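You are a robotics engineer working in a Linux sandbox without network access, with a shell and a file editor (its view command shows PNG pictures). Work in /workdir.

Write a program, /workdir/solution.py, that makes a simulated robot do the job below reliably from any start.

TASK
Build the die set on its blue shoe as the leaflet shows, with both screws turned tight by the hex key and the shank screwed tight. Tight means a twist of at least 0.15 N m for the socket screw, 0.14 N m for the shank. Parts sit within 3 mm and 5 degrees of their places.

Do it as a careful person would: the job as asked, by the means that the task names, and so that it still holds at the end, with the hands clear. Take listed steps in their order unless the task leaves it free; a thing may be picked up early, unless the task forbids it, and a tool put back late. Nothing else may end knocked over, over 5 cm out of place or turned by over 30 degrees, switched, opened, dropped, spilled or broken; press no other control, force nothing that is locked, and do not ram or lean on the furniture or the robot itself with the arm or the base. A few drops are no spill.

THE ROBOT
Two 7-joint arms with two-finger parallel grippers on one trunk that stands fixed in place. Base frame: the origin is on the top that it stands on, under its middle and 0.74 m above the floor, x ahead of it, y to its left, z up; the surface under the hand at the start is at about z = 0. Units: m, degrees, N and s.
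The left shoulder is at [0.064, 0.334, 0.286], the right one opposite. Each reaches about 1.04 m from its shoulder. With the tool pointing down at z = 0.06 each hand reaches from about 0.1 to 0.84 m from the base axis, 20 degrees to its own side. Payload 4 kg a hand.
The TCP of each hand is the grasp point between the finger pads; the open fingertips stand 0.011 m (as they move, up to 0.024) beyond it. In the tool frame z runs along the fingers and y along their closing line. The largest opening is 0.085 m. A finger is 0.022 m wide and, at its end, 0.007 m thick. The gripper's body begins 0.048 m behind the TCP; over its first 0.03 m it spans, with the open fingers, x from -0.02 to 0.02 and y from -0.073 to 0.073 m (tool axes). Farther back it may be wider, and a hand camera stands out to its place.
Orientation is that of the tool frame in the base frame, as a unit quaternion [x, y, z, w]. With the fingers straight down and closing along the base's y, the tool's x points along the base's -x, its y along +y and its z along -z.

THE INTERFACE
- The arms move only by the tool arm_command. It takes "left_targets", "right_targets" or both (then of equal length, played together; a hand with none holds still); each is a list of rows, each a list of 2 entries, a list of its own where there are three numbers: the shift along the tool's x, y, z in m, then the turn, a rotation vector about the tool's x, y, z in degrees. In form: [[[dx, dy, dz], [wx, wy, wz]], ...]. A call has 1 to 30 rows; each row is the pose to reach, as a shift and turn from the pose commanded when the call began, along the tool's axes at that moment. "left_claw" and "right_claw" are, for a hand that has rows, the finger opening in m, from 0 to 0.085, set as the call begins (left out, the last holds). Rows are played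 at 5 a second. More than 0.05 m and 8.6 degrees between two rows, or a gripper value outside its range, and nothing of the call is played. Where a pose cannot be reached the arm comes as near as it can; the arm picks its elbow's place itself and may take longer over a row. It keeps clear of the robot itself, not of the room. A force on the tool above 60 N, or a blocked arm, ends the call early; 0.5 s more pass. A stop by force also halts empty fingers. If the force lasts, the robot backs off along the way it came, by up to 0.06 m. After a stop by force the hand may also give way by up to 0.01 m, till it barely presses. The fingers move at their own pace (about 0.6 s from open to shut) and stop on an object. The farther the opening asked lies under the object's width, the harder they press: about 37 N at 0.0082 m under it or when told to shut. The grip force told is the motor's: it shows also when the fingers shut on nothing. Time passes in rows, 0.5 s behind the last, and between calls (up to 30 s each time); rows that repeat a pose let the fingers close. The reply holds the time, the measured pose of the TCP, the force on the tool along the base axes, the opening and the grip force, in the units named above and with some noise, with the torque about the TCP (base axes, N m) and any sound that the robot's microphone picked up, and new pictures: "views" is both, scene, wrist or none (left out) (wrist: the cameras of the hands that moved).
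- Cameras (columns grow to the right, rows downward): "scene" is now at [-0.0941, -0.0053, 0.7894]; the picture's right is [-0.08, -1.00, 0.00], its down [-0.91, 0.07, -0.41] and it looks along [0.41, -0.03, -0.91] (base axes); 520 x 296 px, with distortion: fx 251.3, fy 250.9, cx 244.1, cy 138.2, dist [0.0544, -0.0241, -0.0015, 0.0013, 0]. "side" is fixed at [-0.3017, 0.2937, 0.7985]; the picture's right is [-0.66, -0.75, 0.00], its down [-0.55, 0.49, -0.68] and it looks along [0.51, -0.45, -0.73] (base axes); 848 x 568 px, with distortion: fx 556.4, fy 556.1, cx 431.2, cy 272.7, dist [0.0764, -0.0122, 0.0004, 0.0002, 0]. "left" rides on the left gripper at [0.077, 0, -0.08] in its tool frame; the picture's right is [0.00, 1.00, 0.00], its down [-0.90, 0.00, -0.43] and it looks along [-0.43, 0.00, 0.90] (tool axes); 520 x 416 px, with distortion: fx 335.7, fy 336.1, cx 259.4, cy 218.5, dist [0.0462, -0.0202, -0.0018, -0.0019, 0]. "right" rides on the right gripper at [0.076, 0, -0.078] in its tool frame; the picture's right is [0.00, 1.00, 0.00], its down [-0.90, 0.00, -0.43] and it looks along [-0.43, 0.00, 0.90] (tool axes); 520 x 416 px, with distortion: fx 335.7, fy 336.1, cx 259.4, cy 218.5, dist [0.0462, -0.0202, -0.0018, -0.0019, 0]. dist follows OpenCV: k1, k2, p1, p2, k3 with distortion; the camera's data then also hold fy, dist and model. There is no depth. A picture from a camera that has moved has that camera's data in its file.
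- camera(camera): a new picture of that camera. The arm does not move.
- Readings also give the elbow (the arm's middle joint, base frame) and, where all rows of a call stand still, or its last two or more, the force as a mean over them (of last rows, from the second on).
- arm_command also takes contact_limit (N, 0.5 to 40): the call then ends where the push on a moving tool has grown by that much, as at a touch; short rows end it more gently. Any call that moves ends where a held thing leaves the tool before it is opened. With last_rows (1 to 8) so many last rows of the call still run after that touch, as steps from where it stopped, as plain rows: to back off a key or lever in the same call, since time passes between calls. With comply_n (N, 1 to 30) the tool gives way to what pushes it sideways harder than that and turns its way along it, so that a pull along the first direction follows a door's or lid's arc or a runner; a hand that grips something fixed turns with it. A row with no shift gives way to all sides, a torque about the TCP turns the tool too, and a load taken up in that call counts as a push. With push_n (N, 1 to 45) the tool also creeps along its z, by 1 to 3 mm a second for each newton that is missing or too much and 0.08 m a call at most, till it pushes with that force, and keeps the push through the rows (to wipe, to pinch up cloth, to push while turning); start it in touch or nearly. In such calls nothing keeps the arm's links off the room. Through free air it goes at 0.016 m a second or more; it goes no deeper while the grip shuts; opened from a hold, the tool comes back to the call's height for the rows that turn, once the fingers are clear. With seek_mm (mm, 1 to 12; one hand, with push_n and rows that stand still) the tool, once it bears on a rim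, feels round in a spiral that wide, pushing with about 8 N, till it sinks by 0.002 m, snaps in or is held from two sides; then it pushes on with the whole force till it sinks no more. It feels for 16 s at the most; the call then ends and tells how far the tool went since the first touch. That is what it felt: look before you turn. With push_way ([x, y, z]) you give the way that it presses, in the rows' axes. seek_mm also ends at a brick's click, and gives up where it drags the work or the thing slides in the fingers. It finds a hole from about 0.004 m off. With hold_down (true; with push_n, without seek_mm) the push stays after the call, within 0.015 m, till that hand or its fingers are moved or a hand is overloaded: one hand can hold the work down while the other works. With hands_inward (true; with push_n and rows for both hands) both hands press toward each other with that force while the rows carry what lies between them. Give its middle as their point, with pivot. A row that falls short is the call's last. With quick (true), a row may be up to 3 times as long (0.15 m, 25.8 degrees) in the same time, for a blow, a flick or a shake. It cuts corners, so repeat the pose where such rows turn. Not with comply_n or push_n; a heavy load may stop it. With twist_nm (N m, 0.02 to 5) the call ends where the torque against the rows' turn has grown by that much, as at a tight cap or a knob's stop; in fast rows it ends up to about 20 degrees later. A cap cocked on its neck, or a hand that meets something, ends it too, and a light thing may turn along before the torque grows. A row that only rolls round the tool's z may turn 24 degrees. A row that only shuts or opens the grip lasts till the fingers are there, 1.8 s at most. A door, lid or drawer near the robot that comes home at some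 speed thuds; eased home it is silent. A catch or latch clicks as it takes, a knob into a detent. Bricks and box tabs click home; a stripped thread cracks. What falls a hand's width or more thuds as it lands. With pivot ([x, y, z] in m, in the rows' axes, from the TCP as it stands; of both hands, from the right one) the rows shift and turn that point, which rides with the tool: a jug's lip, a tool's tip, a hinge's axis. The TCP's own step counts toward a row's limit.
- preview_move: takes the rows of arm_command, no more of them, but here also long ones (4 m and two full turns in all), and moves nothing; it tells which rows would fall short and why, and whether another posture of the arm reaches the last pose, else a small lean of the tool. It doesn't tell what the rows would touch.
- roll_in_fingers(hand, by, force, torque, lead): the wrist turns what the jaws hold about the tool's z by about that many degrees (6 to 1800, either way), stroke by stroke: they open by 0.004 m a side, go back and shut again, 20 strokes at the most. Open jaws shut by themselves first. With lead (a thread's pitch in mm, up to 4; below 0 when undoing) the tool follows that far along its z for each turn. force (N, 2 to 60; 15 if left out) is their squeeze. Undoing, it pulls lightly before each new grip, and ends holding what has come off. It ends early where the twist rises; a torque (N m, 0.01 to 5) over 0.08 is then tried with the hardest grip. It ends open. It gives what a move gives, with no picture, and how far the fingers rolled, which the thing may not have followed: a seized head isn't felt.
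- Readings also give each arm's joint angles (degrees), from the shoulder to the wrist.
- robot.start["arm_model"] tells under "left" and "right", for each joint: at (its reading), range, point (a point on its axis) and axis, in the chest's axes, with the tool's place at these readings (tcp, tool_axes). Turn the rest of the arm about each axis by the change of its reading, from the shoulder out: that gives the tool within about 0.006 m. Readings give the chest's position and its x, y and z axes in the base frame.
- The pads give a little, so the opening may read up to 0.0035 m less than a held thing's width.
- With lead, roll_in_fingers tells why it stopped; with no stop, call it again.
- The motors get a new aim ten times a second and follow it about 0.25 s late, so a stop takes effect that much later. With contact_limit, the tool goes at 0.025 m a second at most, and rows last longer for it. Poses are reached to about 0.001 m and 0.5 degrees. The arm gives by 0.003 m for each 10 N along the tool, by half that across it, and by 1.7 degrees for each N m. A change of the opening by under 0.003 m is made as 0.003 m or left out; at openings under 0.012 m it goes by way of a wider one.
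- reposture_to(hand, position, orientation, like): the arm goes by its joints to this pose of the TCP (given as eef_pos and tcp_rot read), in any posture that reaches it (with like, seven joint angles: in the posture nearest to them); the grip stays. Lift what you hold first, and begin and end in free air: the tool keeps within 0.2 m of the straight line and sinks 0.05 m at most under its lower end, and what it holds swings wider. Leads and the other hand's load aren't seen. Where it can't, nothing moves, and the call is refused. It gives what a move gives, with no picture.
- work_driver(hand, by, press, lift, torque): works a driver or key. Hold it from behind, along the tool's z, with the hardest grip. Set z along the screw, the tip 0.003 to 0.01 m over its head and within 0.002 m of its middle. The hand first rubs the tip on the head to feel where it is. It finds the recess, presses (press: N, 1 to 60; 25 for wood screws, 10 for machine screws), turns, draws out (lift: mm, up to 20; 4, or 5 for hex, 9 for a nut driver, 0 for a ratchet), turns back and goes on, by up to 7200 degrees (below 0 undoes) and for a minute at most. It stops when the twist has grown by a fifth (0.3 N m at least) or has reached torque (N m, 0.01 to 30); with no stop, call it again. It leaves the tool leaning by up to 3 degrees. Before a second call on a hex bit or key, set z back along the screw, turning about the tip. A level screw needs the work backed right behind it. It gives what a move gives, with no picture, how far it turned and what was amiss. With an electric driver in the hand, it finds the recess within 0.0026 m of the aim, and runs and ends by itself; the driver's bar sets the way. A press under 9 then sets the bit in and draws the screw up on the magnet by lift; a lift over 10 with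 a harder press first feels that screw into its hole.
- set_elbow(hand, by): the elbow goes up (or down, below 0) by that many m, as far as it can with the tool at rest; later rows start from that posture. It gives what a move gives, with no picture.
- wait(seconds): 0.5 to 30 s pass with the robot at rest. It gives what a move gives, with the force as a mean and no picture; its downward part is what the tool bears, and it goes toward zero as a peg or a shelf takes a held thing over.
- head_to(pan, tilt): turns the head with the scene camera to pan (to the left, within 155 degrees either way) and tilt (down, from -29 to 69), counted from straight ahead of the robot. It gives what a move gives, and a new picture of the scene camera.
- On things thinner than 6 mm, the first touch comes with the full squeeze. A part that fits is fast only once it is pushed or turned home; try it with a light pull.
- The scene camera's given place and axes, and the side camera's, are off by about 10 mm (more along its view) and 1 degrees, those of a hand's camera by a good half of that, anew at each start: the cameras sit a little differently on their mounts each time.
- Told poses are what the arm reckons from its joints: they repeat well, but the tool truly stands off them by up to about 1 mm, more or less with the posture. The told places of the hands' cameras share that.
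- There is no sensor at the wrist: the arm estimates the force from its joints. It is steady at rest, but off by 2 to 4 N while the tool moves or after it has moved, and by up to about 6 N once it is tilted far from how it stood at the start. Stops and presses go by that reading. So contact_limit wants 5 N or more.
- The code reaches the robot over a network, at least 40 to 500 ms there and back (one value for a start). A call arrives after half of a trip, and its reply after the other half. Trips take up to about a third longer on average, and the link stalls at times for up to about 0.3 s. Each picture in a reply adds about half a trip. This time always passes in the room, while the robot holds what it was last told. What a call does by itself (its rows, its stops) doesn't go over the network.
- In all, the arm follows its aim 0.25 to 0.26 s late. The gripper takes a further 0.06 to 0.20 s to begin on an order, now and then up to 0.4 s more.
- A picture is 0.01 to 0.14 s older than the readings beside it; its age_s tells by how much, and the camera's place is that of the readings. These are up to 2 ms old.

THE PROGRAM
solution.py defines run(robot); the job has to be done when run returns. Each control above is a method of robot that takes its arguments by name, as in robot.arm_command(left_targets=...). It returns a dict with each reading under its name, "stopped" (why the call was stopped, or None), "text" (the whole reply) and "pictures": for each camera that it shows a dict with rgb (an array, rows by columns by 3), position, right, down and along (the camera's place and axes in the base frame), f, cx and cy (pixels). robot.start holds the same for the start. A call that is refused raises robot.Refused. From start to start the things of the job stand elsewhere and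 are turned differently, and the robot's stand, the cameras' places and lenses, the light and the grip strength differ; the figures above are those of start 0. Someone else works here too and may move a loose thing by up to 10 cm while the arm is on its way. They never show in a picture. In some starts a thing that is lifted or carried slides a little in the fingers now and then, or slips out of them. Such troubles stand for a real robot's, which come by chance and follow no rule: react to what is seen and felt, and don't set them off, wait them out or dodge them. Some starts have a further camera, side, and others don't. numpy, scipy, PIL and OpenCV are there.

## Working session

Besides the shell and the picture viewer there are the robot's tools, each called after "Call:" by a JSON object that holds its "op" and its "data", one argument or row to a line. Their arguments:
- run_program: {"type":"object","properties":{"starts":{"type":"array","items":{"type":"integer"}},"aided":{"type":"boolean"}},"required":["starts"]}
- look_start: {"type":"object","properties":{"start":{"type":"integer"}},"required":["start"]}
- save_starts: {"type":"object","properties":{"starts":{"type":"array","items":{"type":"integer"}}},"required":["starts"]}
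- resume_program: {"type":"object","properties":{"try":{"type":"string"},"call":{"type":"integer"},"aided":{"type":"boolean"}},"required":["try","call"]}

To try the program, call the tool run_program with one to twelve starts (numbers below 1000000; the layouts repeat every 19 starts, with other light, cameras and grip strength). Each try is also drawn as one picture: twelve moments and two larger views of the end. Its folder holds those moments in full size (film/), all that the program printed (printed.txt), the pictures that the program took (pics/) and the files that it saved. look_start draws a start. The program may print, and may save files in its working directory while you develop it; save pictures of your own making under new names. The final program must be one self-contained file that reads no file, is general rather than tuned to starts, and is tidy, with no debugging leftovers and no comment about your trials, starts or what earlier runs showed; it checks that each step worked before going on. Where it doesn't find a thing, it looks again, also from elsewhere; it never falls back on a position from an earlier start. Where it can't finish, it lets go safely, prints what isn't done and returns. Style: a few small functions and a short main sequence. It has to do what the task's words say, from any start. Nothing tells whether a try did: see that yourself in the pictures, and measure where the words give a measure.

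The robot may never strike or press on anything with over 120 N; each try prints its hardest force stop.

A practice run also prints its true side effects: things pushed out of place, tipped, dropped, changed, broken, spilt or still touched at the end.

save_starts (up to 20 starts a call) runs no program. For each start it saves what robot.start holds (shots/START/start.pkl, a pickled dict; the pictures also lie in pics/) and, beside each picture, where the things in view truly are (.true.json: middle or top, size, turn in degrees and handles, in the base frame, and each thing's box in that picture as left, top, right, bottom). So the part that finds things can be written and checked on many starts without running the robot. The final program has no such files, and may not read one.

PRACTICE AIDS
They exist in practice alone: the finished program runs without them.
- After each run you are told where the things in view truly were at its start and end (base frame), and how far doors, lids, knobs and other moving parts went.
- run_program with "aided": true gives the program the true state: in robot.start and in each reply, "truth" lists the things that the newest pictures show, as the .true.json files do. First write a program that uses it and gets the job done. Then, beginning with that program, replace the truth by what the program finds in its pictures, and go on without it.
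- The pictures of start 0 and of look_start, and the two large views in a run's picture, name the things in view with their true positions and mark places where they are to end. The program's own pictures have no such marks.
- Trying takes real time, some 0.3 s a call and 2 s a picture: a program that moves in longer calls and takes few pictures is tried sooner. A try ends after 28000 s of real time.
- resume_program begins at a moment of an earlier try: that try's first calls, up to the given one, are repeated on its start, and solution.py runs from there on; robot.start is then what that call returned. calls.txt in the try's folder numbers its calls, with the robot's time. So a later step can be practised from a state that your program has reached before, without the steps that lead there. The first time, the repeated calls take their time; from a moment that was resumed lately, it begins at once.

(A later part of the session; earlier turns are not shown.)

```bash
cd /workdir; cat klog.py; for s in 44 46 49 34 60 61 62 54 56; do python3 klog.py 022_start$s | cut -c1-1500; done
```

```text
import sys,re
for run in sys.argv[1:]:
    on=False; out=[]
    for l in open(f'runs/{run}/log.txt'):
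        if '== tightening' in l: on=True
        elif '==' in l and on: break
        if not on: continue
        if ' grip ' in l and 'tip' in l:
            e=re.findall(r'err \[(.*?)\] tilt (\d+)',l); f=re.search(r'fits \[(.*?)\]',l)[1].split(); t=re.search(r'tip \[(.*?)\] lean ([\d.]+)',l)
            out.append(f"\n  f{float(f[0]):.0f}/{float(f[1]):.0f} tip {','.join(t[1].split())} l{t[2]}"+(f" e {','.join(e[-1][0].split())} t{e[-1][1]}" if e else ''))
        m=re.search(r'push_n=\d+ z=.*load \[(.*?)\]',l)
        if m: out.append(f" on {m[1].split()[2]}")
        m=re.search(r'twist_n.*T=([-\d.]+) w=([\d.]+) load \[(.*?)\]',l)
        if m: out.append(f" -> {m[3].split()[2]} T{m[1]} w{m[2]}"+(' STOP' if 'torque grew' in l else ''))
        m=re.search(r'contact=(\d+).*load \[(.*?)\]',l)
        if m: out.append(f" feel{m[1]} {m[2].split()[2]}")
        if 'TROUBLE' in l or 'idle at' in l or 'choose' in l: out.append(' | '+l.strip()[:90])
    print(run,''.join(out))
022_start44  | [306 476s]  choose hex key 0.3s right w 16 bother 0.0 pitch 0 spin 80 -> pitch -0 spin -8 | [319 502s]   idle at left [   7.9  499.7  185.2  -51.3   39.6 -127.8] slack 16
  f28/28 tip 0.4,-0.4,111.9 l0.2 e -0.4,-0.3,1.1 t0 on 64.5 -> 62.5 T0.08 w16.4
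  f25/25 tip 0.5,-0.8,112. l0.4 e -2.1,0.1,1.4 t1 on 63.3 -> 61.5 T0.03 w16.4
  f28/28 tip 1.,-0.3,111.1 l0.2 e -0.6,0.2,1.3 t1 on 58.6 -> 57.5 T-0.06 w16.4
  f28/27 tip 0.2,0.5,111.3 l0.3 e 0.2,0.4,1.3 t0 on 57.2 -> 56.3 T-0.08 w16.4
  f29/30 tip 0.3,1.6,110.7 l0.9 e -0.8,-0.5,0.4 t1 on 61.5 -> 55.8 T-0.04 w16.4
  f30/19 tip -0.,-10.7,109.1 l5.7 e -0.4,-0.2,1.4 t7
  f28/19 tip 0.4,-16.4,108.2 l8.7 e -1.5,-0.1,1.3 t3
  f29/29 tip -0.3,-16.3,107.8 l8.7 e -0.6,-0.1,1.1 t1 on 57.1 -> 55.3 T-0.02 w16.4
  f27/15 tip -0.5,0.9,105.5 l2.6 e -0.8,0.,1.1 t2
  f27/21 tip -0.8,8.7,104.8 l5.2 e -0.3,-0.,1.7 t4
  f27/27 tip -1.3,9.1,105. l5.5 e -0.2,0.4,0.9 t0 on 55.2 -> 54.3 T-0.12 w16.4
  f28/19 tip 3.5,0.4,103.3 l2.2 e -1.,-0.4,0.3 t3
  f28/28 tip 3.6,0.9,103.3 l2.2 e -0.4,0.5,1.3 t1 on 57.9 -> 53.3 T0.05 w16.4
  f25/20 tip 4.1,11.9,102.1 l6.9 e -0.7,0.6,0.9 t6
  f27/27 tip 3.8,11.9,102. l6.8 e -0.3,-0.1,1.2 t0 on 53.3 -> 52.3 T-0.03 w16.1
  f25/10 tip -2.4,9.9,100.3 l6.2 e -2.4,-1.8,0.6 t9
  f26/20 tip -4.4,14.1,100.5 l8.8 e -1.5,-0.6,0.6 t3
  f25/25 tip -6.4,15.,101.4 l9.5 e -1.3,-0.5,1.6 t2
  f27/25 tip -7.6,17.2,101.5 l10.7 e -0.2,0.4,2.3 t2
  f22/19 tip -7.7,17.9,106. l10.6 e -0.2,-1.3,2.4 t3
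  f23/22 tip -8.1,20.,106.1 l11.8 e -1.,0.4,1.2 t3 on 58.1 -> 52.7 T0.04 w16.4 STOP
  f26/23 tip 2.6,0.7,109. l1.4 e -1.1,0.2,1.2 t1 on 57.1 -> 52.3 T0.05 w16.8 STOP
  f25/25 tip 1.8,-1.4,108.7 l2.0 e -1.,0.2,0.9 t0
  f24/24 tip 1.7,-1.7,108.3 l2.1 e -0.7,0.8,1.5 t1 on 56.3 -> 52.9 T0.04 w16.4 STOP
  f27/26 tip 3.4,-2.8,109. l2.2 e -1.8,0.8,0.2 t1
  f27/28 tip 3.2,-3.1,109.2 l2.5 e -0.9,0.2,0.3 t1 on 64.1 -> 62.3 T0.01 w16.4
  f26/26 tip 4.,-3.5,109.1 l2.5 e -1.5,0.6,-0.4 t1 on 63.3 -> 58. T-0.02 w16.4
  f25/25 tip 2.4,-5.7,109.2 l3.7 e 0.4,3.,-0.2 t3
  f25/19 tip 6.1,-11.,106.9 l6.5 e -1.7,0.,1.2 t2
  f26/26 tip 5.5,-11.1,107. l6.5 e -1.4,0.1,0.7 t1 on 63.9 -> 58.5 T0.01 w16.4
  f25/25 tip 5.9,-0.2,106.6 l0.7 e -1.6,-0.,-0.7 t0
  f26/26 tip 6.,-0.2,106.2 l0.7 e -1.5,0.8,-0.2 t1 on 57.8 -> 56.5 T0.02 w16.4
  f27/26 tip 6.3,1.2,105.8 l0.5 e -1.4,0.8,0.3 t2 on 61.3 -> 55.9 T0.11 w16.4
  f28/27 tip 6.9,0.8,105.7 l0.8 e -0.8,0.6,-0.1 t1 on 55.9 -> 54.7 T0.05 w16.4
  f26/26 tip 8.9,1.,105.1 l1.5 e -2.5,-0.3,0.4 t2
  f27/26 tip 8.2,1.1,104.8 l1.3 e -1.6,0.3,0.1 t2 on 60.5 -> 59.8 T-0.03 w16.4
  f27/26 tip 10.3,1.2,104.4 l2.1 e -1.6,0.2,-0.7 t2
  f27/26 tip 10.5,0.8,104.2 l2.0 e -1.4,0.6,-0.6 t1 on 60.1 -> 59.3 T-0.01 w16.4
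  f26/25 tip 12.1,-0.2,103.4 l2.8 e -2.,0.1,-0.3 t2
  f27/26 tip 12.4,0.2,103.1 l2.9 e -2.3,0.3,0.2 t2 on 60.5 -> 54.7 T0.10 w16.4
  f26/23 tip 8.5,0.3,100. l2.4 e -1.2,0.3,1.2 t2
  f28/22 tip 8.3,6.4,99.7 l3.7 e -0.7,0.2,1. t4
  f27/27 tip 7.5,6.5,99.6 l3.4 e -0.4,0.2,1.8 t1 on 55.9 -> 54.5 T-0.14 w16.8
  f26/16 tip 5.3,0.8,96.8 l2.4 e -1.4,0.5,-0.4 t2
  f26/25 tip 4.7,0.4,96.9 l2.7 e -1.2,0.3,0.1 t1 on 58.3 -> 53.1 T-0.02 w18.5
  f25/25 tip 10.7,0.4,95.9 l0.4 e -0.8,0.4,-0.6 t0
  f26/25 tip 11.,0.,95.4 l0.6 e -0.9,-0.,-0.1 t1 on 57.8 -> 52.1 T0.04 w17.8
  f26/17 tip 8.3,-0.2,87.2 l3.7 e -3.2,1.,3.1 t2
  f27/27 tip 7.6,0.2,87.2 l4.1 e -2.7,0.8,4.2 t3 on 61.2 -> 59. T0.15 w15.0
  f7/6 tip 14.5,0.8,86.7 l0.3 e 133.4,-208.3,127.2 t87 on 49.1 -> -6.5 T0.00 w0.0
  f10/5 tip -6.8,-1.5,92.6 l7.3 e 147.3,-210.8,120.9 t87
  f10/5 tip -25.2,7.5,91.7 l11.5 e 147.2,-206.2,125.2 t87
  f7/6 tip -25.4,7.5,91.2 l11.5 e 133.,-209.4,127.8 t87 on 42.8 -> -17.4 T-0.06 w0.0
  f9/5 tip -20.6,1.7,86.9 l3.6 e 145.4,-208.6,133.1 t87
  f8/4 tip -4.9,5.5,85. l5.3 e 117.3,-207.4,129. t87
  f8/7 tip -4.9,5.1,85.2 l5.4 e 124.,-209.4,127.1 t87 on 47.8 -> -5.3 T0.11 w0.0
  f9/7 tip 0.1,3.4,79.8 l8.7 e 117.5,-207.7,132.8 t87
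  f9/8 tip -1.5,2.2,80.3 l8.0 e 125.1,-209.1,126.7 t87
  f9/9 tip -1.3,2.2,80.3 l8.4 e 123.7,-209.1,126.2 t87 on 49.5 -> -1.2 T0.02 w0.0
  f8/7 tip -18.1,0.6,81.3 l0.3 e 124.6,-208.3,127.3 t87 on 49.9 -> -9.1 T0.09 w0.0
  f11/7 tip -1.6,2.7,78.7 l7.4 e 115.1,-208.2,129.4 t87
  f9/8 tip -1.7,2.3,78.5 l7.6 e 123.7,-210.,126.7 t87 on 51.6 -> 0.6 T0.19 w0.0
  f9/8 tip -14.6,0.3,79.2 l0.8 e 124.4,-208.,127.4 t87 on 50.1 -> -7.2 T0.06 w0.0
  f9/6 tip -2.8,4.8,80.4 l6.3 e 116.4,-207.4,126.1 t87
  f9/7 tip -11.5,28.4,77.1 l15.1 e 129.,-197.3,129.1 t87
  f8/7 tip -11.7,28.5,77.3 l15.1 e 123.7,-209.,127. t87
  f14/9 tip -8.4,23.4,77. l13.7 e 134.8,-230.5,130.3 t87
  f12/8 tip -5.9,18.6,77.5 l12.6 e 134.1,-230.5,129.3 t87
  f12/7 tip -3.8,13.5,76.8 l8.4 e 133.7,-225.8,129.7 t87
  f14/9 tip -0.9,7.3,75.8 l9.0 e 134.4,-230.7,129.5 t87
  f15/10 tip 2.2,2.3,75.2 l12.3 e 134.3,-231.6,129.5 t87
  f14/11 tip 4.5,-2.2,73.8 l14.2 e 135.1,-230.5,129.5 t87 feel8 18.1 feel7 2. | [1031 1906s]  choose hex key 0.2s right w 16 bother 0.0 pitch 0 spin 80 -> pitch -0 spin 5 | [1035 1910s] TROUBLE the hex key is not where it was | [1098 1979s]  choose hex key 0.5s left w 6 bother 5.0 pitch -40 spin 20 -> pitch 47 spin 8
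  f28/28 tip -41.5,0.,64.3 l46.7 e 0.2,1.2,-4.5 t1 feel8 16.5 feel7 3. | [1119 2036s] TROUBLE the left arm did not get there | [1122 2041s] TROUBLE the left arm was stopped in row 3 (left hand): the arm was blocked (h | [1186 2110s]  choose hex key 0.2s right w 16 bother 0.0 pitch 0 spin 89 -> pitch -0 spin 5 | [1202 2151s]   idle at left [   8.3  494.8  184.1  -50.9   40.7 -128.4] slack 15
  f28/28 tip 3.,2.,112.8 l1.5 e -1.6,-0.,-0.2 t2
  f31/31 tip 3.3,2.5,112.8 l1.8 e -1.1,0.1,-0.5 t1 on 55.9 -> 51. T-0.01 w16.8 STOP
  f30/29 tip 4.3,2.9,112.8 l2.2 e -1.9,-0.3,-0.6 t1 on 55.1 -> 51. T-0.03 w16.8 STOP
  f33/34 tip 3.6,1.8,111.7 l2.1 e 0.2,0.5,0.2 t1 feel8 16.9 feel7 5.9 | [1247 2233s]   idle at left [ 69.7 384.4 319.5   0.1   0.6   0.1] slack 13
022_start46  | [233 400s]  choose hex key 0.6s left w 16 bother 0.0 pitch 0 spin -35 -> pitch 0 spin 2 | [246 431s]   idle at right [ -1.  518.6 207.   55.8  33.5 121.2] slack 23
  f30/31 tip 0.5,-0.5,111.6 l0.3 e -0.1,0.8,-0.1 t0 on 62.8 -> 58.2 T-0.05 w16.6
  f30/30 tip 0.9,-0.9,111.6 l0.6 e 0.4,0.1,0.2 t0 on 58.1 -> 57.7 T0.02 w16.6 STOP
  f31/31 tip 0.7,-2.,111.6 l1.1 e 0.2,0.,-0.5 t1 on 61.6 -> 56.9 T-0.02 w16.6
  f31/31 tip 1.,-2.4,111.4 l1.4 e 0.2,-0.3,-0.4 t1 on 57.1 -> 56.3 T-0.08 w16.6
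  f31/31 tip 0.9,-2.5,111.2 l1.4 e 0.2,0.6,-0.1 t0 on 60.1 -> 55.3 T-0.02 w16.6
  f31/31 tip 1.5,-2.5,111.2 l1.4 e -0.1,0.9,-0.6 t0 on 55.7 -> 54.4 T0.04 w16.6
  f31/31 tip 1.5,-2.8,111. l1.6 e 0.2,0.9,0.2 t0 on 58.5 -> 54.1 T-0.01 w16.6
  f30/31 tip 1.7,-2.8,111. l1.7 e -0.4,0.8,-0.2 t0 on 54.2 -> 53. T-0.11 w16.6
  f30/31 tip 1.9,-3.2,110.9 l1.9 e -0.4,0.4,0.1 t0 on 53. -> 52.2 T0.00 w16.6
  f30/30 tip 2.7,-4.,111.4 l2.4 e -0.3,0.7,0. t1 on 51.8 -> 51. T-0.11 w16.9 STOP
  f30/31 tip 2.5,-4.4,111.2 l2.6 e 0.6,0.7,0.3 t0 on 54.9 -> 52. T0.10 w16.6 STOP
  f31/32 tip -0.3,-0.7,112.2 l0.4 e -0.3,-0.4,0.8 t0 on 62.9 -> 58.6 T0.07 w16.6
  f32/32 tip 0.,-1.1,112. l0.6 e 0.1,0.1,0.4 t0 on 58.8 -> 57.9 T0.02 w16.6
  f32/32 tip -0.1,-1.1,112. l0.6 e 0.4,0.4,0.2 t0 on 57.8 -> 56.8 T0.03 w16.6
  f32/31 tip 0.1,-1.1,111.8 l0.6 e -0.2,0.4,0.8 t0 on 57.3 -> 56.2 T-0.01 w16.6
  f32/32 tip 0.8,-2.3,111.8 l1.2 e 0.7,0.7,0.2 t1 on 56.3 -> 55.2 T0.12 w16.6
  f32/32 tip 0.6,-2.2,111.6 l1.2 e -0.5,0.7,0.7 t0 on 59.2 -> 54.6 T0.08 w16.6
  f32/32 tip 1.,-2.6,111.8 l1.5 e 0.1,0.3,1. t0 on 54.6 -> 53.9 T0.09 w16.6 STOP
  f32/32 tip 1.,-3.4,111.8 l1.8 e -0.5,0.7,0.2 t1 on 58.7 -> 52.9 T0.04 w16.6
  f32/32 tip 1.,-5.,111.4 l2.7 e -0.3,-0.3,1.1 t1 on 53.3 -> 52.4 T-0.02 w16.6
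  f32/31 tip -0.6,0.4,111.4 l0.3 e 0.1,0.8,0.3 t1 on 52.2 -> 51.5 T0.05 w16.9 STOP
  f29/29 tip -0.6,0.1,111.2 l0.3 e 0.1,0.7,0.2 t0 | [508 1040s]   idle at right [-70.  380.1 320.5  -0.2   0.   -0.4] slack 12 feel8 16.9 feel7 5.6
022_start49  | [198 283s]  choose hex key 0.5s left w 16 bother 0.0 pitch 0 spin -35 -> pitch 0 spin 2 | [211 316s]   idle at right [ -0.9 518.5 206.   55.5  33.3 121.1] slack 23
  f34/34 tip 0.1,-0.1,112.1 l0.1 e 0.2,-0.2,-0.4 t0 on 58.7 -> 57.9 T0.12 w16.4
  f33/34 tip 0.6,-0.5,111.9 l0.4 e -0.4,0.5,-0.3 t0 on 58.2 -> 57.1 T0.16 w16.4
  f33/33 tip -0.2,-0.1,111.8 l0.1 e -0.4,-0.2,-0.5 t0 on 60.9 -> 56.2 T0.11 w16.4
  f35/26 tip -0.4,-7.2,111.6 l3.8 e -0.3,0.2,0.3 t4
  f34/34 tip -0.3,-7.4,111.1 l4.0 e -0.7,-0.6,-0.3 t0 on 58.6 -> 55.6 T0.21 w16.4
  f33/33 tip -0.4,-0.1,110.2 l0.4 e -0.5,-0.3,-0.4 t0 on 57.8 -> 54.3 T0.11 w16.4
  f33/33 tip 0.2,-0.1,110.2 l0.4 e -0.5,-0.,-0.2 t0 on 58. -> 53.4 T0.21 w16.4
  f33/34 tip -0.2,0.7,109.8 l0.5 e -0.,-0.6,-0.3 t0 on 57.4 -> 53. T0.21 w16.4
  f32/32 tip 0.1,0.6,109.9 l0.5 e -0.7,0.2,-0.2 t0 on 58.4 -> 56.1 T0.15 w16.4
  f32/32 tip -0.7,0.7,109.8 l0.6 e -0.8,-0.8,0.1 t0 on 58.7 -> 51.5 T0.08 w16.4
  f33/23 tip -0.7,20.9,106.8 l11.1 e -0.2,-0.4,-0.3 t11
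  f33/34 tip -0.6,20.1,107. l10.7 e -0.3,0.1,-0.2 t0 on 58.9 -> 51.3 T0.05 w16.4 STOP
  f32/32 tip 0.4,0.9,109.7 l0.5 e -1.,-0.5,0.5 t1 on 57.9 -> 53.6 T0.24 w16.4 STOP
  f33/33 tip -0.2,1.3,109.7 l0.8 e -0.2,-0.6,0. t0 on 58. -> 54.1 T0.25 w16.4 STOP
  f33/33 tip -0.2,2.,109.7 l1.2 e -0.2,-0.1,-0.1 t1 on 57.1 -> 52.7 T0.19 w16.4 STOP
  f37/37 tip -1.5,1.7,109.5 l1.5 e -0.1,-0.6,-0.4 t1 on 62.6 -> 57.8 T0.17 w16.4
  f36/37 tip -1.1,2.,109.1 l1.5 e -0.7,0.7,-0.5 t0 on 62. -> 57.6 T0.17 w16.4
  f32/30 tip 2.1,6.5,108.9 l3.5 e -1.4,2.4,-0.4 t4
  f36/35 tip -0.5,8.7,108.6 l4.7 e -0.4,0.7,-0.1 t2
  f33/29 tip 1.3,13.2,107.6 l7.0 e -0.9,1.3,0.1 t4
  f35/36 tip -0.5,15.2,107.3 l8.1 e -0.9,0.3,-0.2 t2
  f36/37 tip -0.9,15.7,107.2 l8.4 e -0.3,0.2,-0.5 t1 on 58.5 -> 56.2 T0.13 w16.4
  f37/34 tip 1.1,-0.,106. l0.2 e -0.3,0.1,-0.3 t0
  f36/37 tip 0.9,-0.,106. l0.2 e -0.7,-0.4,-0.5 t0 on 60.3 -> 55.7 T0.22 w16.4
  f36/36 tip 0.8,-0.5,105.9 l0.3 e -0.8,-0.3,-0.1 t0 on 59.3 -> 54.9 T0.22 w16.4
  f37/37 tip 1.,-1.6,106.1 l0.9 e -0.5,-0.2,0.4 t1 on 57.4 -> 53.8 T0.16 w16.4
  f37/37 tip 1.2,-1.5,105.9 l0.8 e -0.5,0.2,0.1 t0 on 58.2 -> 53.1 T0.22 w16.4
  f37/37 tip 0.8,-1.9,105.9 l1.0 e 0.1,-1.,-0.2 t0 on 58.1 -> 52.4 T0.12 w16.4
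  f37/37 tip 0.8,-2.,105.6 l1.1 e -0.3,0.4,-0.2 t0 on 57.8 -> 52. T0.27 w16.4
  f36/26 tip 0.7,-9.7,104.8 l5.2 e 0.3,0.2,-0. t4
  f38/38 tip 0.5,-9.4,104.8 l5.0 e -0.5,-0.8,0.1 t1 on 57.4 -> 51.3 T0.13 w16.4 STOP
  f36/36 tip 1.7,-1.1,105.2 l0.6 e -0.7,0.3,0.2 t0 on 58.7 -> 53.3 T0.24 w16.4 STOP
  f33/33 tip 1.3,-1.4,105.4 l0.7 e 0.2,-0.7,0.1 t1 | [568 996s]   idle at right [-70.  380.6 320.3   0.    0.   -0.1] slack 12 feel8 17.1 feel7 5.1
022_start34  | [323 474s]  choose hex key 0.4s right w 16 bother 0.0 pitch 0 spin -83 -> pitch 0 spin 3 | [336 499s]   idle at left [  -3.6  497.2  185.   -58.3   28.9 -116.2] slack 20
  f22/22 tip -0.2,0.4,112. l0.2 e -0.1,-0.9,-0.1 t0 on 62.8 -> 57.9 T-0.08 w16.4
  f22/22 tip -0.2,0.4,111.8 l0.2 e -0.6,-0.3,0.3 t0 on 60.8 -> 57.5 T0.00 w16.4
  f22/19 tip 0.,4.9,111.1 l2.6 e -0.5,-1.3,-0.1 t3
  f21/21 tip -0.1,4.5,110.8 l2.4 e -1.,-0.8,0.1 t0 on 60. -> 56.7 T0.03 w16.4
  f23/24 tip 0.5,5.6,110.5 l3.0 e -1.4,-0.5,0.2 t1 on 58.5 -> 55.8 T-0.10 w16.4
  f23/22 tip 0.4,-0.4,110.1 l0.3 e -0.6,-1.,0. t0 on 57.5 -> 54.9 T-0.17 w16.4
  f23/23 tip 0.2,-0.4,110.1 l0.4 e -0.9,-0.6,0.2 t0 on 58.5 -> 54.1 T-0.11 w16.4
  f22/22 tip -0.4,-0.4,109.9 l0.6 e -0.5,-0.8,0.4 t0 on 58.2 -> 53.6 T0.03 w16.4
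  f22/22 tip -0.5,-0.8,109.7 l0.9 e -0.6,-0.7,0.4 t0 on 58.2 -> 54.1 T-0.01 w16.4
  f22/22 tip -0.3,-1.2,109.7 l1.0 e -1.2,-0.2,0. t0 on 57.5 -> 52. T-0.13 w16.4
  f22/22 tip -0.3,-1.2,109.5 l1.0 e -0.,-0.9,-0.1 t0 on 58.9 -> 52.7 T-0.10 w16.4 STOP
  f22/21 tip -0.3,-1.5,109.5 l1.1 e -0.9,-1.,0.2 t0 on 55.4 -> 52.3 T0.02 w16.4 STOP
  f26/26 tip -0.3,-1.9,109.3 l1.3 e -0.9,-0.9,0.4 t0 on 62.9 -> 58.7 T-0.04 w16.4
  f26/22 tip 0.3,-6.4,108. l3.5 e -1.3,-0.9,0.6 t2
  f26/20 tip 0.1,-15.4,106.9 l8.2 e -1.4,-0.5,1.1 t5
  f25/25 tip 0.1,-15.7,106.6 l8.4 e -0.9,-0.4,0.4 t1 on 59.4 -> 58.4 T0.08 w16.4
  f25/24 tip 1.9,-1.5,106.6 l0.9 e -1.3,-0.5,-0.8 t1
  f25/25 tip 1.5,-1.5,105.7 l0.8 e -0.3,-0.3,0.6 t0 on 60.2 -> 56.8 T-0.06 w16.4
  f25/25 tip 1.9,-1.8,105.5 l1.1 e -0.8,-0.6,1. t0 on 57. -> 56.1 T-0.06 w16.4
  f24/24 tip 2.1,-2.6,105.3 l1.5 e -0.9,-0.3,0.8 t0 on 57.9 -> 55.5 T-0.09 w16.4
  f25/25 tip 2.6,-2.6,105.1 l1.6 e -1.2,-1.4,0.4 t0 on 55.5 -> 54.7 T-0.12 w16.4
  f24/24 tip 2.7,-3.3,105.1 l1.9 e -0.9,-0.1,1.3 t0 on 58.4 -> 53.7 T0.00 w16.4
  f24/24 tip 3.1,-2.6,104.9 l1.7 e -1.3,-0.6,0.2 t0 on 58.9 -> 56.5 T-0.09 w16.4
  f25/25 tip 3.1,-2.6,104.7 l1.7 e -1.6,-1.3,0.5 t0 on 58.1 -> 52.6 T-0.04 w16.4
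  f24/24 tip 4.,-3.3,104.5 l2.2 e -1.2,-0.9,0.4 t0 on 59.7 -> 52.4 T-0.02 w16.4 STOP
  f24/24 tip 4.2,-3.3,104.5 l2.2 e -1.7,-1.1,0.5 t0 on 59.6 -> 53.1 T0.09 w16.4 STOP
  f24/24 tip 2.2,-2.1,105. l1.2 e -0.9,-0.4,1.1 t1
  f24/24 tip 2.2,-1.4,105.2 l0.9 e -0.6,0.,0.5 t1 feel8 16.7 feel7 6. | [652 1119s]   idle at left [ 70.  379.6 321.3  -0.    0.2  -0.4] slack 12
022_start60  | [217 394s]  choose hex key 0.2s right w 16 bother 0.0 pitch 0 spin 89 -> pitch 0 spin -3 | [230 422s]   idle at left [   2.5  496.9  184.8  -54.9   34.6 -122.6] slack 18
  f23/23 tip -0.3,0.4,113. l0.2 e -0.3,-0.5,0.2 t1 on 62.4 -> 57.9 T0.18 w16.4
  f22/22 tip -0.1,0.,112.4 l0.1 e -1.5,-0.5,0.5 t0 on 58.6 -> 57.5 T0.20 w16.4
  f23/24 tip -0.1,-0.4,112.2 l0.2 e -1.,-0.5,0.1 t0 on 61.3 -> 56.6 T0.18 w16.4
  f23/23 tip -0.7,-0.4,112.7 l0.4 e 0.4,0.9,0.5 t1 on 56.3 -> 54.9 T0.21 w16.4
  f21/19 tip -0.3,5.4,111.6 l2.9 e -0.8,-0.6,0.5 t3
  f23/23 tip -0.3,5.4,111.4 l2.9 e -1.,-0.2,0.5 t1 on 59.3 -> 54.6 T0.13 w16.4
  f23/22 tip 1.4,-1.2,110.4 l0.9 e -1.4,-0.3,-1. t0
  f24/23 tip 0.9,-1.2,109.6 l0.7 e -1.1,0.4,-0.5 t1 on 54.5 -> 53.2 T0.13 w16.4
  f22/20 tip 2.2,-0.5,108.4 l0.8 e -2.5,-2.8,-0.8 t5
  f21/20 tip 3.,0.3,108. l1.0 e -2.9,-5.3,-1.9 t8 on 46.8 -> 16.9 T0.07 w16.1
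  f22/9 tip 15.1,17.4,103.4 l12.2 e -0.3,0.2,-0.2 t12
  f23/23 tip 15.5,17.3,103.1 l12.2 e -0.5,-0.5,0.1 t1 on 57.9 -> 53.5 T0.25 w16.1
  f24/23 tip 1.4,0.6,104.3 l0.6 e -0.4,0.2,-0.2 t1 on 57.3 -> 51.4 T0.06 w16.4
  f23/22 tip 1.8,-1.,103.5 l0.8 e -1.5,0.3,-0.4 t0
  f23/23 tip 1.5,-0.7,102.9 l0.5 e -0.5,-0.,0.3 t1 on 52.7 -> 51.8 T0.24 w16.4
  f24/18 tip 1.3,-8.,102.1 l4.3 e -0.1,0.1,0.3 t4
  f25/25 tip 1.3,-7.6,101.9 l4.1 e -0.7,0.1,0.2 t0 on 55.8 -> 51.2 T0.13 w16.4 STOP
  f23/24 tip 0.8,-1.5,102.5 l0.8 e -0.4,0.1,0.1 t1 on 56.2 -> 52.2 T0.24 w16.4 STOP
  f27/27 tip 1.,-2.2,102.3 l1.2 e -0.2,0.,-0.2 t1 on 62.7 -> 61.4 T0.11 w16.4
  f26/27 tip 0.6,-2.6,102.1 l1.4 e 0.4,-0.5,0.2 t1 on 61.8 -> 56.8 T0.11 w16.4
  f26/25 tip 1.3,-4.8,101.5 l2.6 e -1.2,0.3,-0.1 t1
  f27/27 tip 0.6,-4.9,101.3 l2.6 e -0.5,0.4,0.5 t0 on 57.6 -> 56.4 T0.25 w16.4
  f27/26 tip 1.8,-0.1,100.3 l0.6 e -0.2,-0.7,0. t0 on 59.6 -> 53.5 T0.27 w19.2
  f29/14 tip 1.8,-0.4,89.7 l0.7 e -0.5,-0.2,0.3 t1
  f27/28 tip 1.3,0.4,89.8 l0.4 e -0.3,0.2,0.6 t1 on 56. -> 55. T0.10 w15.1
  f27/28 tip 1.5,0.,89.8 l0.3 e -0.6,-0.,0.1 t0 on 58.6 -> 54.1 T0.15 w15.1
  f28/28 tip 1.2,0.,89.8 l0.3 e -0.6,-0.1,-0.1 t0 on 54.1 -> 53. T0.32 w15.1
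  f27/28 tip 1.5,-0.4,89.5 l0.5 e -0.2,0.2,-0.1 t0 on 58.2 -> 56.4 T0.19 w15.1
  f28/28 tip 1.5,0.,89.2 l0.5 e -0.8,0.1,0.5 t0 on 57.7 -> 52.1 T0.25 w14.8
  f27/27 tip 2.,-0.6,89.1 l0.7 e -0.8,0.,-0.2 t0 on 52. -> 51.4 T0.18 w14.8 STOP
  f28/28 tip 1.4,-1.,89.1 l0.7 e -0.8,0.,0.1 t0 on 54.9 -> 51. T0.30 w14.8 STOP
  f28/28 tip 0.5,-1.8,89.1 l1.0 e 0.2,0.5,-0.7 t0 feel8 16.8 feel7 4.6 | [589 1242s]   idle at left [ 69.6 380.5 321.2   0.5  -0.1   0.1] slack 12
022_start61  | [226 347s]  choose hex key 0.2s right w 16 bother 0.0 pitch 0 spin 80 -> pitch 0 spin -8 | [239 370s]   idle at left [   8.   501.4  184.2  -51.4   40.  -127.9] slack 16
  f27/28 tip 1.,0.5,111.7 l0.3 e 0.2,-0.2,0.2 t0 on 62.7 -> 58.1 T0.14 w16.4
  f28/28 tip 0.6,0.1,111.7 l0.1 e 0.7,-0.2,0.1 t0 on 58.2 -> 57.2 T0.16 w16.4
  f28/28 tip 0.8,0.5,111.7 l0.3 e 0.8,-0.1,-0.6 t0 on 60.9 -> 56.4 T0.11 w16.4
  f28/28 tip 1.,0.5,111.5 l0.3 e -0.2,-0.4,0. t0 on 56.5 -> 55.4 T0.04 w16.4
  f28/29 tip 0.5,1.,111.5 l0.5 e 0.5,-0.4,0.2 t1 on 59.3 -> 54.7 T0.03 w16.4
  f28/29 tip -0.2,0.6,111.6 l0.5 e 0.5,0.2,0.2 t1 on 54.6 -> 53.4 T-0.08 w16.4
  f28/29 tip -1.1,1.3,111.3 l1.1 e 0.5,-0.1,-0.8 t1 on 57.6 -> 53.1 T-0.08 w16.4
  f28/28 tip -1.2,1.4,111.3 l1.4 e 0.5,-0.1,0.4 t0 on 52.9 -> 52. T-0.01 w16.4
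  f28/28 tip -1.3,1.6,111.1 l1.4 e 0.1,-0.1,-0.7 t0 on 56.9 -> 55.3 T0.01 w16.4
  f27/28 tip -1.,1.6,110.9 l1.4 e 0.4,-0.1,-0. t0 on 55.4 -> 51.5 T-0.06 w16.8 STOP
  f27/28 tip -1.,1.9,110.7 l1.4 e 0.1,-0.8,-0. t0 on 55.2 -> 51.6 T-0.04 w16.8 STOP
  f33/34 tip -0.6,1.2,110.3 l1.2 e -0.8,-0.6,-0.1 t1 on 63.1 -> 62.1 T0.03 w16.4
  f34/34 tip -0.9,1.3,110.3 l1.3 e -0.1,0.2,-0.1 t0 on 61.9 -> 61.1 T0.05 w16.4
  f34/34 tip -0.9,1.3,110.3 l1.3 e -0.3,-0.5,-0.5 t0 on 61.2 -> 60.4 T-0.11 w16.4
  f34/34 tip -0.6,1.5,109.8 l1.2 e -0.1,0.,-0. t1 on 60.8 -> 59.8 T-0.06 w16.4
  f33/34 tip -0.3,2.2,109.8 l1.4 e 0.2,-0.8,0.4 t0 on 59.8 -> 55.1 T0.07 w16.4
  f34/34 tip -0.5,2.2,109.8 l1.4 e -0.2,-0.5,0. t0 on 55.3 -> 54.2 T-0.02 w16.4
  f34/34 tip -0.5,2.6,109.7 l1.6 e -0.2,-0.7,0. t0 on 57.8 -> 53.4 T0.02 w16.4
  f33/33 tip 0.,2.5,109.6 l1.5 e -0.7,-0.7,0.6 t0 on 53.6 -> 52.4 T0.14 w16.4
  f34/34 tip -0.5,3.3,109.6 l1.9 e -0.1,0.1,-0.3 t1 on 56. -> 51.4 T0.07 w16.4
  f33/34 tip -0.7,4.1,109.4 l2.4 e -0.5,0.,0.2 t1 on 51.7 -> 51.4 T0.05 w16.4 STOP
  f33/33 tip -0.9,3.2,109. l2.0 e 0.7,-0.4,-0.3 t0 on 52. -> 51.7 T0.05 w16.4 STOP
  f32/32 tip -0.8,3.9,109. l2.3 e 0.8,0.1,0.5 t0 feel8 16.6 feel7 5.6 | [517 915s]   idle at left [ 70.3 378.7 321.1  -0.3  -0.2  -0.5] slack 12
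022_start62  | [216 362s]  choose hex key 0.3s right w 16 bother 0.0 pitch 0 spin 80 -> pitch 0 spin -8 | [228 384s]   idle at left [   8.1  500.9  185.3  -51.2   39.8 -127.9] slack 16
  f30/30 tip 0.5,-0.,112.1 l0.1 e -0.5,0.,0.2 t0 on 62.2 -> 57.8 T0.03 w16.4
  f29/30 tip 0.4,0.8,112. l0.4 e 0.2,0.7,-0.2 t0 on 58. -> 57. T0.18 w16.4
  f28/29 tip 0.3,0.5,111.8 l0.3 e -0.2,0.,0.2 t0 on 60.9 -> 56.3 T0.09 w16.4
  f28/28 tip 0.8,1.6,112.1 l0.9 e -0.4,-0.2,-0.2 t1 on 60.9 -> 55.5 T0.08 w16.4
  f29/29 tip 1.4,1.6,111.5 l1.0 e -0.4,-0.5,-0.1 t0 on 59.4 -> 54.9 T0.00 w16.4
  f30/30 tip 1.5,2.6,111.5 l1.4 e -0.6,0.1,0.1 t1 on 55.4 -> 53.9 T0.04 w16.4
  f29/30 tip 1.5,4.1,111.2 l2.2 e -1.1,0.7,0.1 t1 on 55.7 -> 53.5 T0.05 w16.4
  f30/30 tip 1.8,4.4,111. l2.5 e 0.,0.,0. t1 on 55.7 -> 52.5 T0.02 w16.4
  f30/30 tip 1.8,4.1,111.5 l2.3 e -0.5,0.1,0.2 t0 on 56.1 -> 51.2 T0.13 w16.4
  f30/30 tip 1.7,5.3,111.3 l2.9 e 0.1,-0.2,-0.5 t1 on 55.3 -> 51. T0.10 w16.7 STOP
  f30/30 tip 0.3,-0.,111.2 l0.0 e -0.6,0.6,-0.4 t0 on 55.4 -> 51.8 T0.21 w16.7 STOP
  f34/34 tip 1.,-0.3,111.2 l0.2 e -1.2,0.5,-0.3 t0 on 62.4 -> 57.7 T0.17 w16.4
  f33/34 tip 1.8,0.5,111.2 l0.7 e -1.2,0.3,-0.1 t1 on 57.6 -> 56.5 T0.03 w16.4
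  f34/34 tip 2.2,1.2,111.2 l1.0 e -0.5,0.2,-0.7 t0 on 61.7 -> 56.2 T0.19 w16.4
  f34/34 tip 2.4,0.5,110.9 l1.1 e -0.6,0.5,-0.9 t1 on 61.3 -> 56.4 T0.18 w16.4
  f33/34 tip 3.6,-0.,110.4 l1.6 e -1.9,-0.4,0.1 t0 on 61.2 -> 55.4 T0.09 w16.4
  f33/34 tip 4.4,0.7,110.6 l2.1 e -1.3,0.6,-0.2 t0 on 60. -> 54.3 T0.18 w16.4
  f34/34 tip 4.9,0.8,110.8 l2.2 e -1.4,-0.2,-0.1 t0 on 58.8 -> 53.3 T0.10 w16.4
  f34/33 tip 5.5,3.3,110.5 l3.1 e -1.7,-0.9,-0.9 t2
  f34/34 tip 5.4,4.4,110.5 l3.4 e -0.7,0.2,-0.5 t1 on 54.7 -> 52.4 T0.20 w16.4
  f32/33 tip 2.5,0.5,109.8 l1.1 e -1.,-0.5,0.2 t1
  f34/34 tip 2.5,0.8,109.5 l1.3 e -0.3,-0.4,-0.3 t0 on 57. -> 52. T0.15 w16.4
  f34/34 tip 3.1,2.,109.5 l1.7 e -0.5,0.1,-1. t0 on 56.3 -> 55. T0.10 w16.4
  f33/34 tip 3.5,2.4,109.7 l2.0 e -1.1,0.1,-0.2 t1 on 55.7 -> 51.3 T0.09 w16.4 STOP
  f34/34 tip 3.3,2.8,109.5 l2.1 e -1.2,-0.,-1. t0 on 55.6 -> 54.1 T0.14 w16.4 STOP
  f34/34 tip 3.5,2.9,109.4 l2.2 e -0.8,0.2,-0.1 t0 on 55.4 -> 50.9 T0.10 w16.4 STOP
  f35/36 tip 2.7,2.9,109.2 l2.0 e 0.1,0.1,-0.8 t0 feel8 17.2 feel7 5.1 | [547 1046s]   idle at left [ 69.6 378.3 321.6   0.3  -0.4   0.3] slack 12
022_start54  | [311 506s]  choose hex key 0.3s right w 16 bother 0.0 pitch 0 spin 80 -> pitch 0 spin -8 | [325 531s]   idle at left [   8.1  500.1  184.7  -51.3   39.8 -128. ] slack 16
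  f28/28 tip -0.3,-0.4,112.2 l0.6 e -0.1,-0.3,0.5 t0 on 63.1 -> 62. T0.05 w16.6
  f28/28 tip -0.1,-0.4,112.2 l0.6 e -0.3,0.5,-0.2 t0 on 62.1 -> 61.1 T0.17 w16.6
  f28/28 tip -0.7,0.4,112.2 l0.8 e -0.3,0.7,-0.2 t0 on 62. -> 56.1 T0.09 w16.6
  f28/28 tip -1.2,-0.,111.8 l0.9 e -0.6,-0.,-0.5 t0 on 56.6 -> 55.7 T-0.04 w16.6
  f27/27 tip -1.1,-0.4,111.6 l1.0 e -0.2,0.4,-0.2 t0 on 59.4 -> 54.9 T0.06 w16.6
  f27/27 tip -1.1,-0.4,111.5 l1.1 e 0.3,0.5,0.2 t0 on 54.8 -> 54. T0.08 w16.6
  f28/28 tip -1.5,0.,111.3 l1.3 e 0.5,0.1,0.3 t0 on 57.7 -> 53.4 T0.09 w16.6
  f28/28 tip -2.1,-0.,111.1 l1.5 e 0.,0.2,0.3 t1 on 53.4 -> 52.2 T0.02 w16.6
  f28/28 tip -2.5,0.4,110.9 l1.7 e 0.,0.2,0.1 t0 on 56.2 -> 51.7 T0.06 w16.6
  f28/28 tip -2.3,0.4,110.7 l1.9 e -0.7,-0.1,0.1 t1 on 51.9 -> 51.7 T0.09 w16.6 STOP
  f26/27 tip -2.9,-0.4,110.8 l2.1 e -0.3,0.2,0.6 t0 on 55.4 -> 51.4 T0.10 w16.6 STOP
  f33/33 tip -2.7,-0.4,110.7 l2.0 e 0.,0.6,0.5 t0 on 62.8 -> 62. T0.06 w16.6
  f33/33 tip -2.5,-0.6,110.5 l1.9 e -0.6,0.3,0.2 t0 on 62.1 -> 61.1 T-0.02 w16.6
  f32/32 tip -2.4,-0.3,110.2 l1.9 e -1.,-0.2,0.4 t0 on 61.6 -> 60.5 T0.08 w16.6
  f31/31 tip -2.,-0.3,110.6 l1.6 e -0.6,-0.4,0.8 t0 on 59.9 -> 58.8 T0.11 w16.6
  f31/31 tip -2.1,0.1,110.3 l1.5 e -0.4,0.2,0.8 t1 on 59.2 -> 57.9 T0.06 w16.6
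  f32/33 tip -2.5,1.3,109.9 l1.9 e 0.3,0.,-0.1 t1 on 58.6 -> 53.9 T0.03 w16.6
  f32/32 tip -1.7,1.8,109.3 l1.8 e -0.6,-0.1,0.2 t0 on 54.3 -> 53.3 T0.12 w16.6
  f32/32 tip -1.6,1.8,109.4 l1.8 e -1.1,-0.4,0.1 t0 on 57. -> 52.3 T0.08 w16.6
  f32/33 tip -1.6,2.2,109. l1.9 e -0.5,0.1,0. t0 on 52.5 -> 51.7 T0.06 w16.6
  f32/32 tip -1.4,2.9,109. l2.1 e -0.1,-0.1,0.3 t1 on 55.1 -> 51.4 T0.12 w16.6 STOP
  f32/33 tip -1.,2.2,108.8 l1.6 e -0.7,0.4,0.5 t0 on 51.4 -> 51.3 T0.08 w16.6 STOP
  f32/33 tip -1.7,1.5,109. l1.5 e 0.1,-0.4,-0.6 t0 feel8 16.8 feel7 5.2 | [601 1103s]   idle at left [ 70.1 381.7 319.7  -0.2   0.1  -0.3] slack 12
022_start56  | [324 560s]  choose hex key 0.4s right w 16 bother 0.0 pitch 0 spin 70 -> pitch 0 spin 3 | [336 587s]   idle at left [   4.9  542.4  184.3  -42.    49.8 -140. ] slack 14
  f27/27 tip 0.8,0.4,111.7 l0.3 e -1.,-0.6,0.1 t0 on 62.7 -> 62. T0.02 w16.3
  f27/27 tip 0.4,0.8,111.5 l0.4 e 0.,-0.1,0.5 t1 on 61.9 -> 61.4 T0.16 w16.3
  f27/22 tip 0.2,5.6,110.8 l3.0 e 0.1,-0.6,-0.3 t3
  f26/26 tip 0.3,5.6,110.8 l3.0 e -0.6,-0.7,0.8 t1 on 61.3 -> 60.6 T-0.03 w16.3
  f27/16 tip 2.1,-1.6,109.4 l3.2 e -0.5,-0.8,0.8 t3
  f26/27 tip 1.9,-1.1,109.5 l3.0 e -0.7,-0.3,-0.1 t0 on 60.8 -> 59.7 T0.14 w16.3
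  f27/20 tip -3.1,0.4,107.6 l1.2 e -1.1,-0.8,0.5 t1
  f27/27 tip -3.3,0.4,107.6 l1.4 e -0.1,-0.5,0.2 t0 on 57.3 -> 55.1 T0.17 w16.3
  f27/27 tip -3.6,0.9,107.6 l1.5 e -0.1,-0.8,0.8 t0 on 55.3 -> 54.4 T0.04 w16.3
  f26/27 tip -4.,0.5,107.8 l1.6 e -0.6,-0.5,0.6 t0 on 56.1 -> 53.5 T-0.02 w16.3
  f27/27 tip -4.3,0.6,107.8 l1.7 e 0.2,-0.3,0. t0 on 53.5 -> 52.7 T0.05 w16.3
  f26/20 tip -0.6,10.9,106.7 l5.8 e -2.6,-3.2,-0.8 t9
  f26/22 tip -3.9,16.6,105.4 l9.0 e -0.3,0.,-0.1 t3
  f23/24 tip -2.3,17.6,105.9 l9.4 e -0.7,-1.6,0.5 t2
  f25/15 tip -1.2,23.,108.4 l11.9 e -1.,-0.3,0.9 t3
  f25/26 tip -1.3,23.5,108.4 l12.2 e 0.1,-0.1,0.1 t1 on 53. -> 51.9 T0.41 w16.3 | [498 938s] TROUBLE the hex key slipped out of the fingers
  f17/14 tip -3.6,0.3,113.3 l0.5 e 5.3,-0.9,-3.6 t18
  f23/14 tip -0.6,-10.,110.1 l6.0 e -0.,0.4,0.6 t5
  f26/25 tip -0.5,-10.,110. l6.0 e 0.9,0.5,0.3 t1 feel8 17.6 feel7 5.7 | [596 1092s]  choose hex key 0.2s right w 16 bother 0.0 pitch 0 spin 70 -> pitch -0 spin 3 | [610 1122s]   idle at left [   4.8  542.6  184.8  -42.    49.5 -139.7] slack 14
  f28/28 tip -0.2,0.1,111.9 l0.1 e -0.8,-0.8,-0.1 t0 on 57.6 -> 51.5 T0.12 w16.7 STOP
  f27/27 tip -0.2,-0.6,111.9 l0.4 e -0.5,0.1,-0.2 t0 on 56.6 -> 52.3 T0.16 w16.7 STOP
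  f24/24 tip -0.5,-1.,111.5 l0.6 e -0.7,3.2,-1. t5 on 63.3 -> 47.5 T0.10 w16.3
  f26/23 tip -2.3,-12.3,110. l6.6 e 0.,0.2,0.1 t6
  f25/25 tip -2.1,-13.1,110.2 l7.0 e 0.1,-1.,0.2 t1 on 62.6 -> 58.3 T0.09 w16.3
  f24/20 tip 0.6,6.,108.4 l3.1 e -1.,-0.,-0.2 t3
  f23/23 tip 0.3,6.,108.7 l3.1 e -0.6,-0.5,-0.1 t0 on 59.4 -> 57.2 T0.02 w16.3
  f24/23 tip -0.7,1.7,107.7 l1.2 e -0.5,-0.7,0.3 t2
  f23/24 tip -0.7,2.1,107.3 l1.6 e -0.2,-0.9,-0.1 t0 on 62.3 -> 56.7 T-0.03 w16.3
  f24/24 tip -1.2,2.1,107.3 l1.8 e 0.3,0.,-0.2 t0 on 56.6 -> 55.8 T0.08 w16.3
  f24/24 tip -1.,2.1,107.3 l1.8 e -0.5,-0.3,-0.2 t0 on 56.6 -> 54.9 T0.06 w16.3
  f24/24 tip -0.7,1.7,107.2 l1.7 e -0.9,-0.9,0.3 t0 on 55.6 -> 54.3 T-0.02 w16.3
  f27/21 tip -1.1,12.3,105.9 l6.7 e -0.8,-0.4,-0.5 t6
  f24/24 tip -1.1,12.7,105.9 l6.9 e 0.,-0.3,-0.3 t0 on 55. -> 53.2 T0.05 w16.3
  f25/24 tip 2.2,0.,105.4 l0.1 e -0.9,-0.3,-0.7 t0 on 52.6 -> 51.8 T0.09 w16.3
  f24/25 tip 2.,0.,104.8 l0.1 e -0.,-0.6,-0. t0 on 52.5 -> 51.4 T0.16 w16.3
  f25/25 tip 1.6,-1.6,104.9 l0.9 e -0.2,-0.4,0.7 t1 on 51.5 -> 51.2 T0.04 w16.3 STOP
  f25/25 tip 2.2,-2.3,105.1 l1.3 e -1.3,0.1,-0.3 t0 on 56.2 -> 52.5 T0.15 w16.3 STOP
  f27/27 tip 1.4,-2.4,104.9 l1.3 e -0.2,0.1,0.4 t0 feel8 16.8 feel7 5.3 | [830 1583s]   idle at left [ 69.8 380.  320.9   0.1  -0.1  -0.2] slack 12
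```

```bash
cd /workdir; grep -h "left the tool" runs/01[7-9]_*/log.txt runs/02*/log.txt | sed -E 's/.*z=([0-9.]+) .*w=([0-9.]+) load \[(.*)\] tilt ([0-9.]+).*row ([0-9]+).*/z \1 w \2 load \3 tilt \4 row \5/' | tr -s ' ' | paste - - | cut -c1-140; grep -h "TROUBLE" runs/01[7-9]_*/log.txt runs/02*/log.txt | sed -E 's/^\[[0-9]+ [0-9]+s\] TROUBLE //' | cut -c1-50 | sort | uniq -c | sort -rn | head -30
```

```text
z 65.2 w 0.0 load -121.6 103.6 45.1 tilt 0.3 row 4	[222 275s] TROUBLE the left arm did not get there (stopped in row 4 (left hand): the held
z 168.5 w 0.0 load 293.3 -38.7 138.9 tilt 75.6 row 9	[175 261s] TROUBLE the left arm did not get there (stopped in row 9 (left hand): the he
z 103.1 w 0.0 load -190.5 30.3 69.1 tilt 4.9 row 7	[149 191s] TROUBLE the left arm did not get there (stopped in row 7 (left hand): the held
z 160.9 w 0.0 load 113.9 -113.5 139.3 tilt 85.6 row 18	[277 388s] TROUBLE the left arm did not get there (stopped in row 18 (left hand): the
z 72.8 w 0.0 load 272. -210.3 48.8 tilt 86.0 row 5	[183 266s] TROUBLE the left arm did not get there (stopped in row 5 (left hand): the held
z 78.0 w 0.0 load -305.9 14.9 53.5 tilt 86.5 row 21	[201 291s] TROUBLE the left arm did not get there (stopped in row 21 (left hand): the he
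z 74.6 w 0.0 load -22. -14.4 22.1 tilt 0.1 row 6	z 198.7 w 0.0 load 67.7 4. 99. tilt 0.3 row 7
z 112.4 w 0.0 load -96.1 145.6 62.2 tilt 26.9 row 18	z 66.2 w 36.3 load -112.5 -131.6 44.6 tilt 0.3 row 4
z 171.9 w 0.0 load 264.9 107.7 45.9 tilt 0.2 row 3	z 149.8 w 0.0 load 204.3 -0.3 50.7 tilt 0.1 row 5
z 186.2 w 0.0 load -162.2 -17.7 134.9 tilt 0.3 row 7	z 159.3 w 0.0 load -252.8 47.3 135.5 tilt 0.7 row 10
z 71.8 w 0.0 load -222.2 56.1 68.8 tilt 106.0 row 4	[351 511s] arm_comm l left_cl=0.0 z=32.0 F=[-0.9 -0.2 -0.1] w=0.0 stops so far: 1, the h
z 99.8 w 0.0 load -193.2 81.2 84.7 tilt 91.7 row 4	z 97.0 w 0.0 load -104.7 -119.8 45.1 tilt 0.4 row 5
z 69.4 w 2.4 load -72.9 114.9 45.1 tilt 0.2 row 5	z 98.2 w 0.0 load -110.6 141.8 88.2 tilt 90.9 row 13
z 138.7 w 0.0 load -1.9 0.8 115.5 tilt 0.1 row 1	z 98.3 w 0.0 load -225.3 103.3 44.7 tilt 0.4 row 4
z 93.8 w 0.0 load -127.8 138.7 73.5 tilt 85.7 row 18	z 163.2 w 25.2 load 29.8 -7. 54.6 tilt 11.9 row 1
z 125.0 w 22.1 load -21.7 -8.8 14. tilt 2.3 row 2	
     30 the hex key does not go into its stand
     17 the left arm has no clear way
     13 the fingers met something on their way to the bush
     11 the fingers missed the screw
     10 a screw does not come tight
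      7 the hex key is not where it was
      6 there is no place for the screw
      6 the stripper plate was not found
      6 the stripper plate cannot be reached
      6 the fingers missed the bush
      6 the bush cannot be reached
      5 the shank slipped out of the fingers
      5 the screw was not found
      5 the right arm was stopped in row 27 (right hand): 
      5 the right arm did not get there (out of reach)
      3 the left arm did not get there (stopped in row 4 (
      3 the hex key slipped out of the fingers
      3 the die block is not where it was
      3 the bush does not go in
      2 the top plate slipped out of the fingers
      2 the spring slipped out of the fingers
      2 the spring is not where it was
      2 the right arm was stopped in row 28 (right hand): 
      2 the right arm did not get there
      2 the bush is not where it was
      1 the thin pillar slipped out of the fingers
      1 the thick pillar slipped out of the fingers
      1 the stripper plate slipped out of the fingers
      1 the stripper plate is not where it was
      1 the stripper plate does not go in
```

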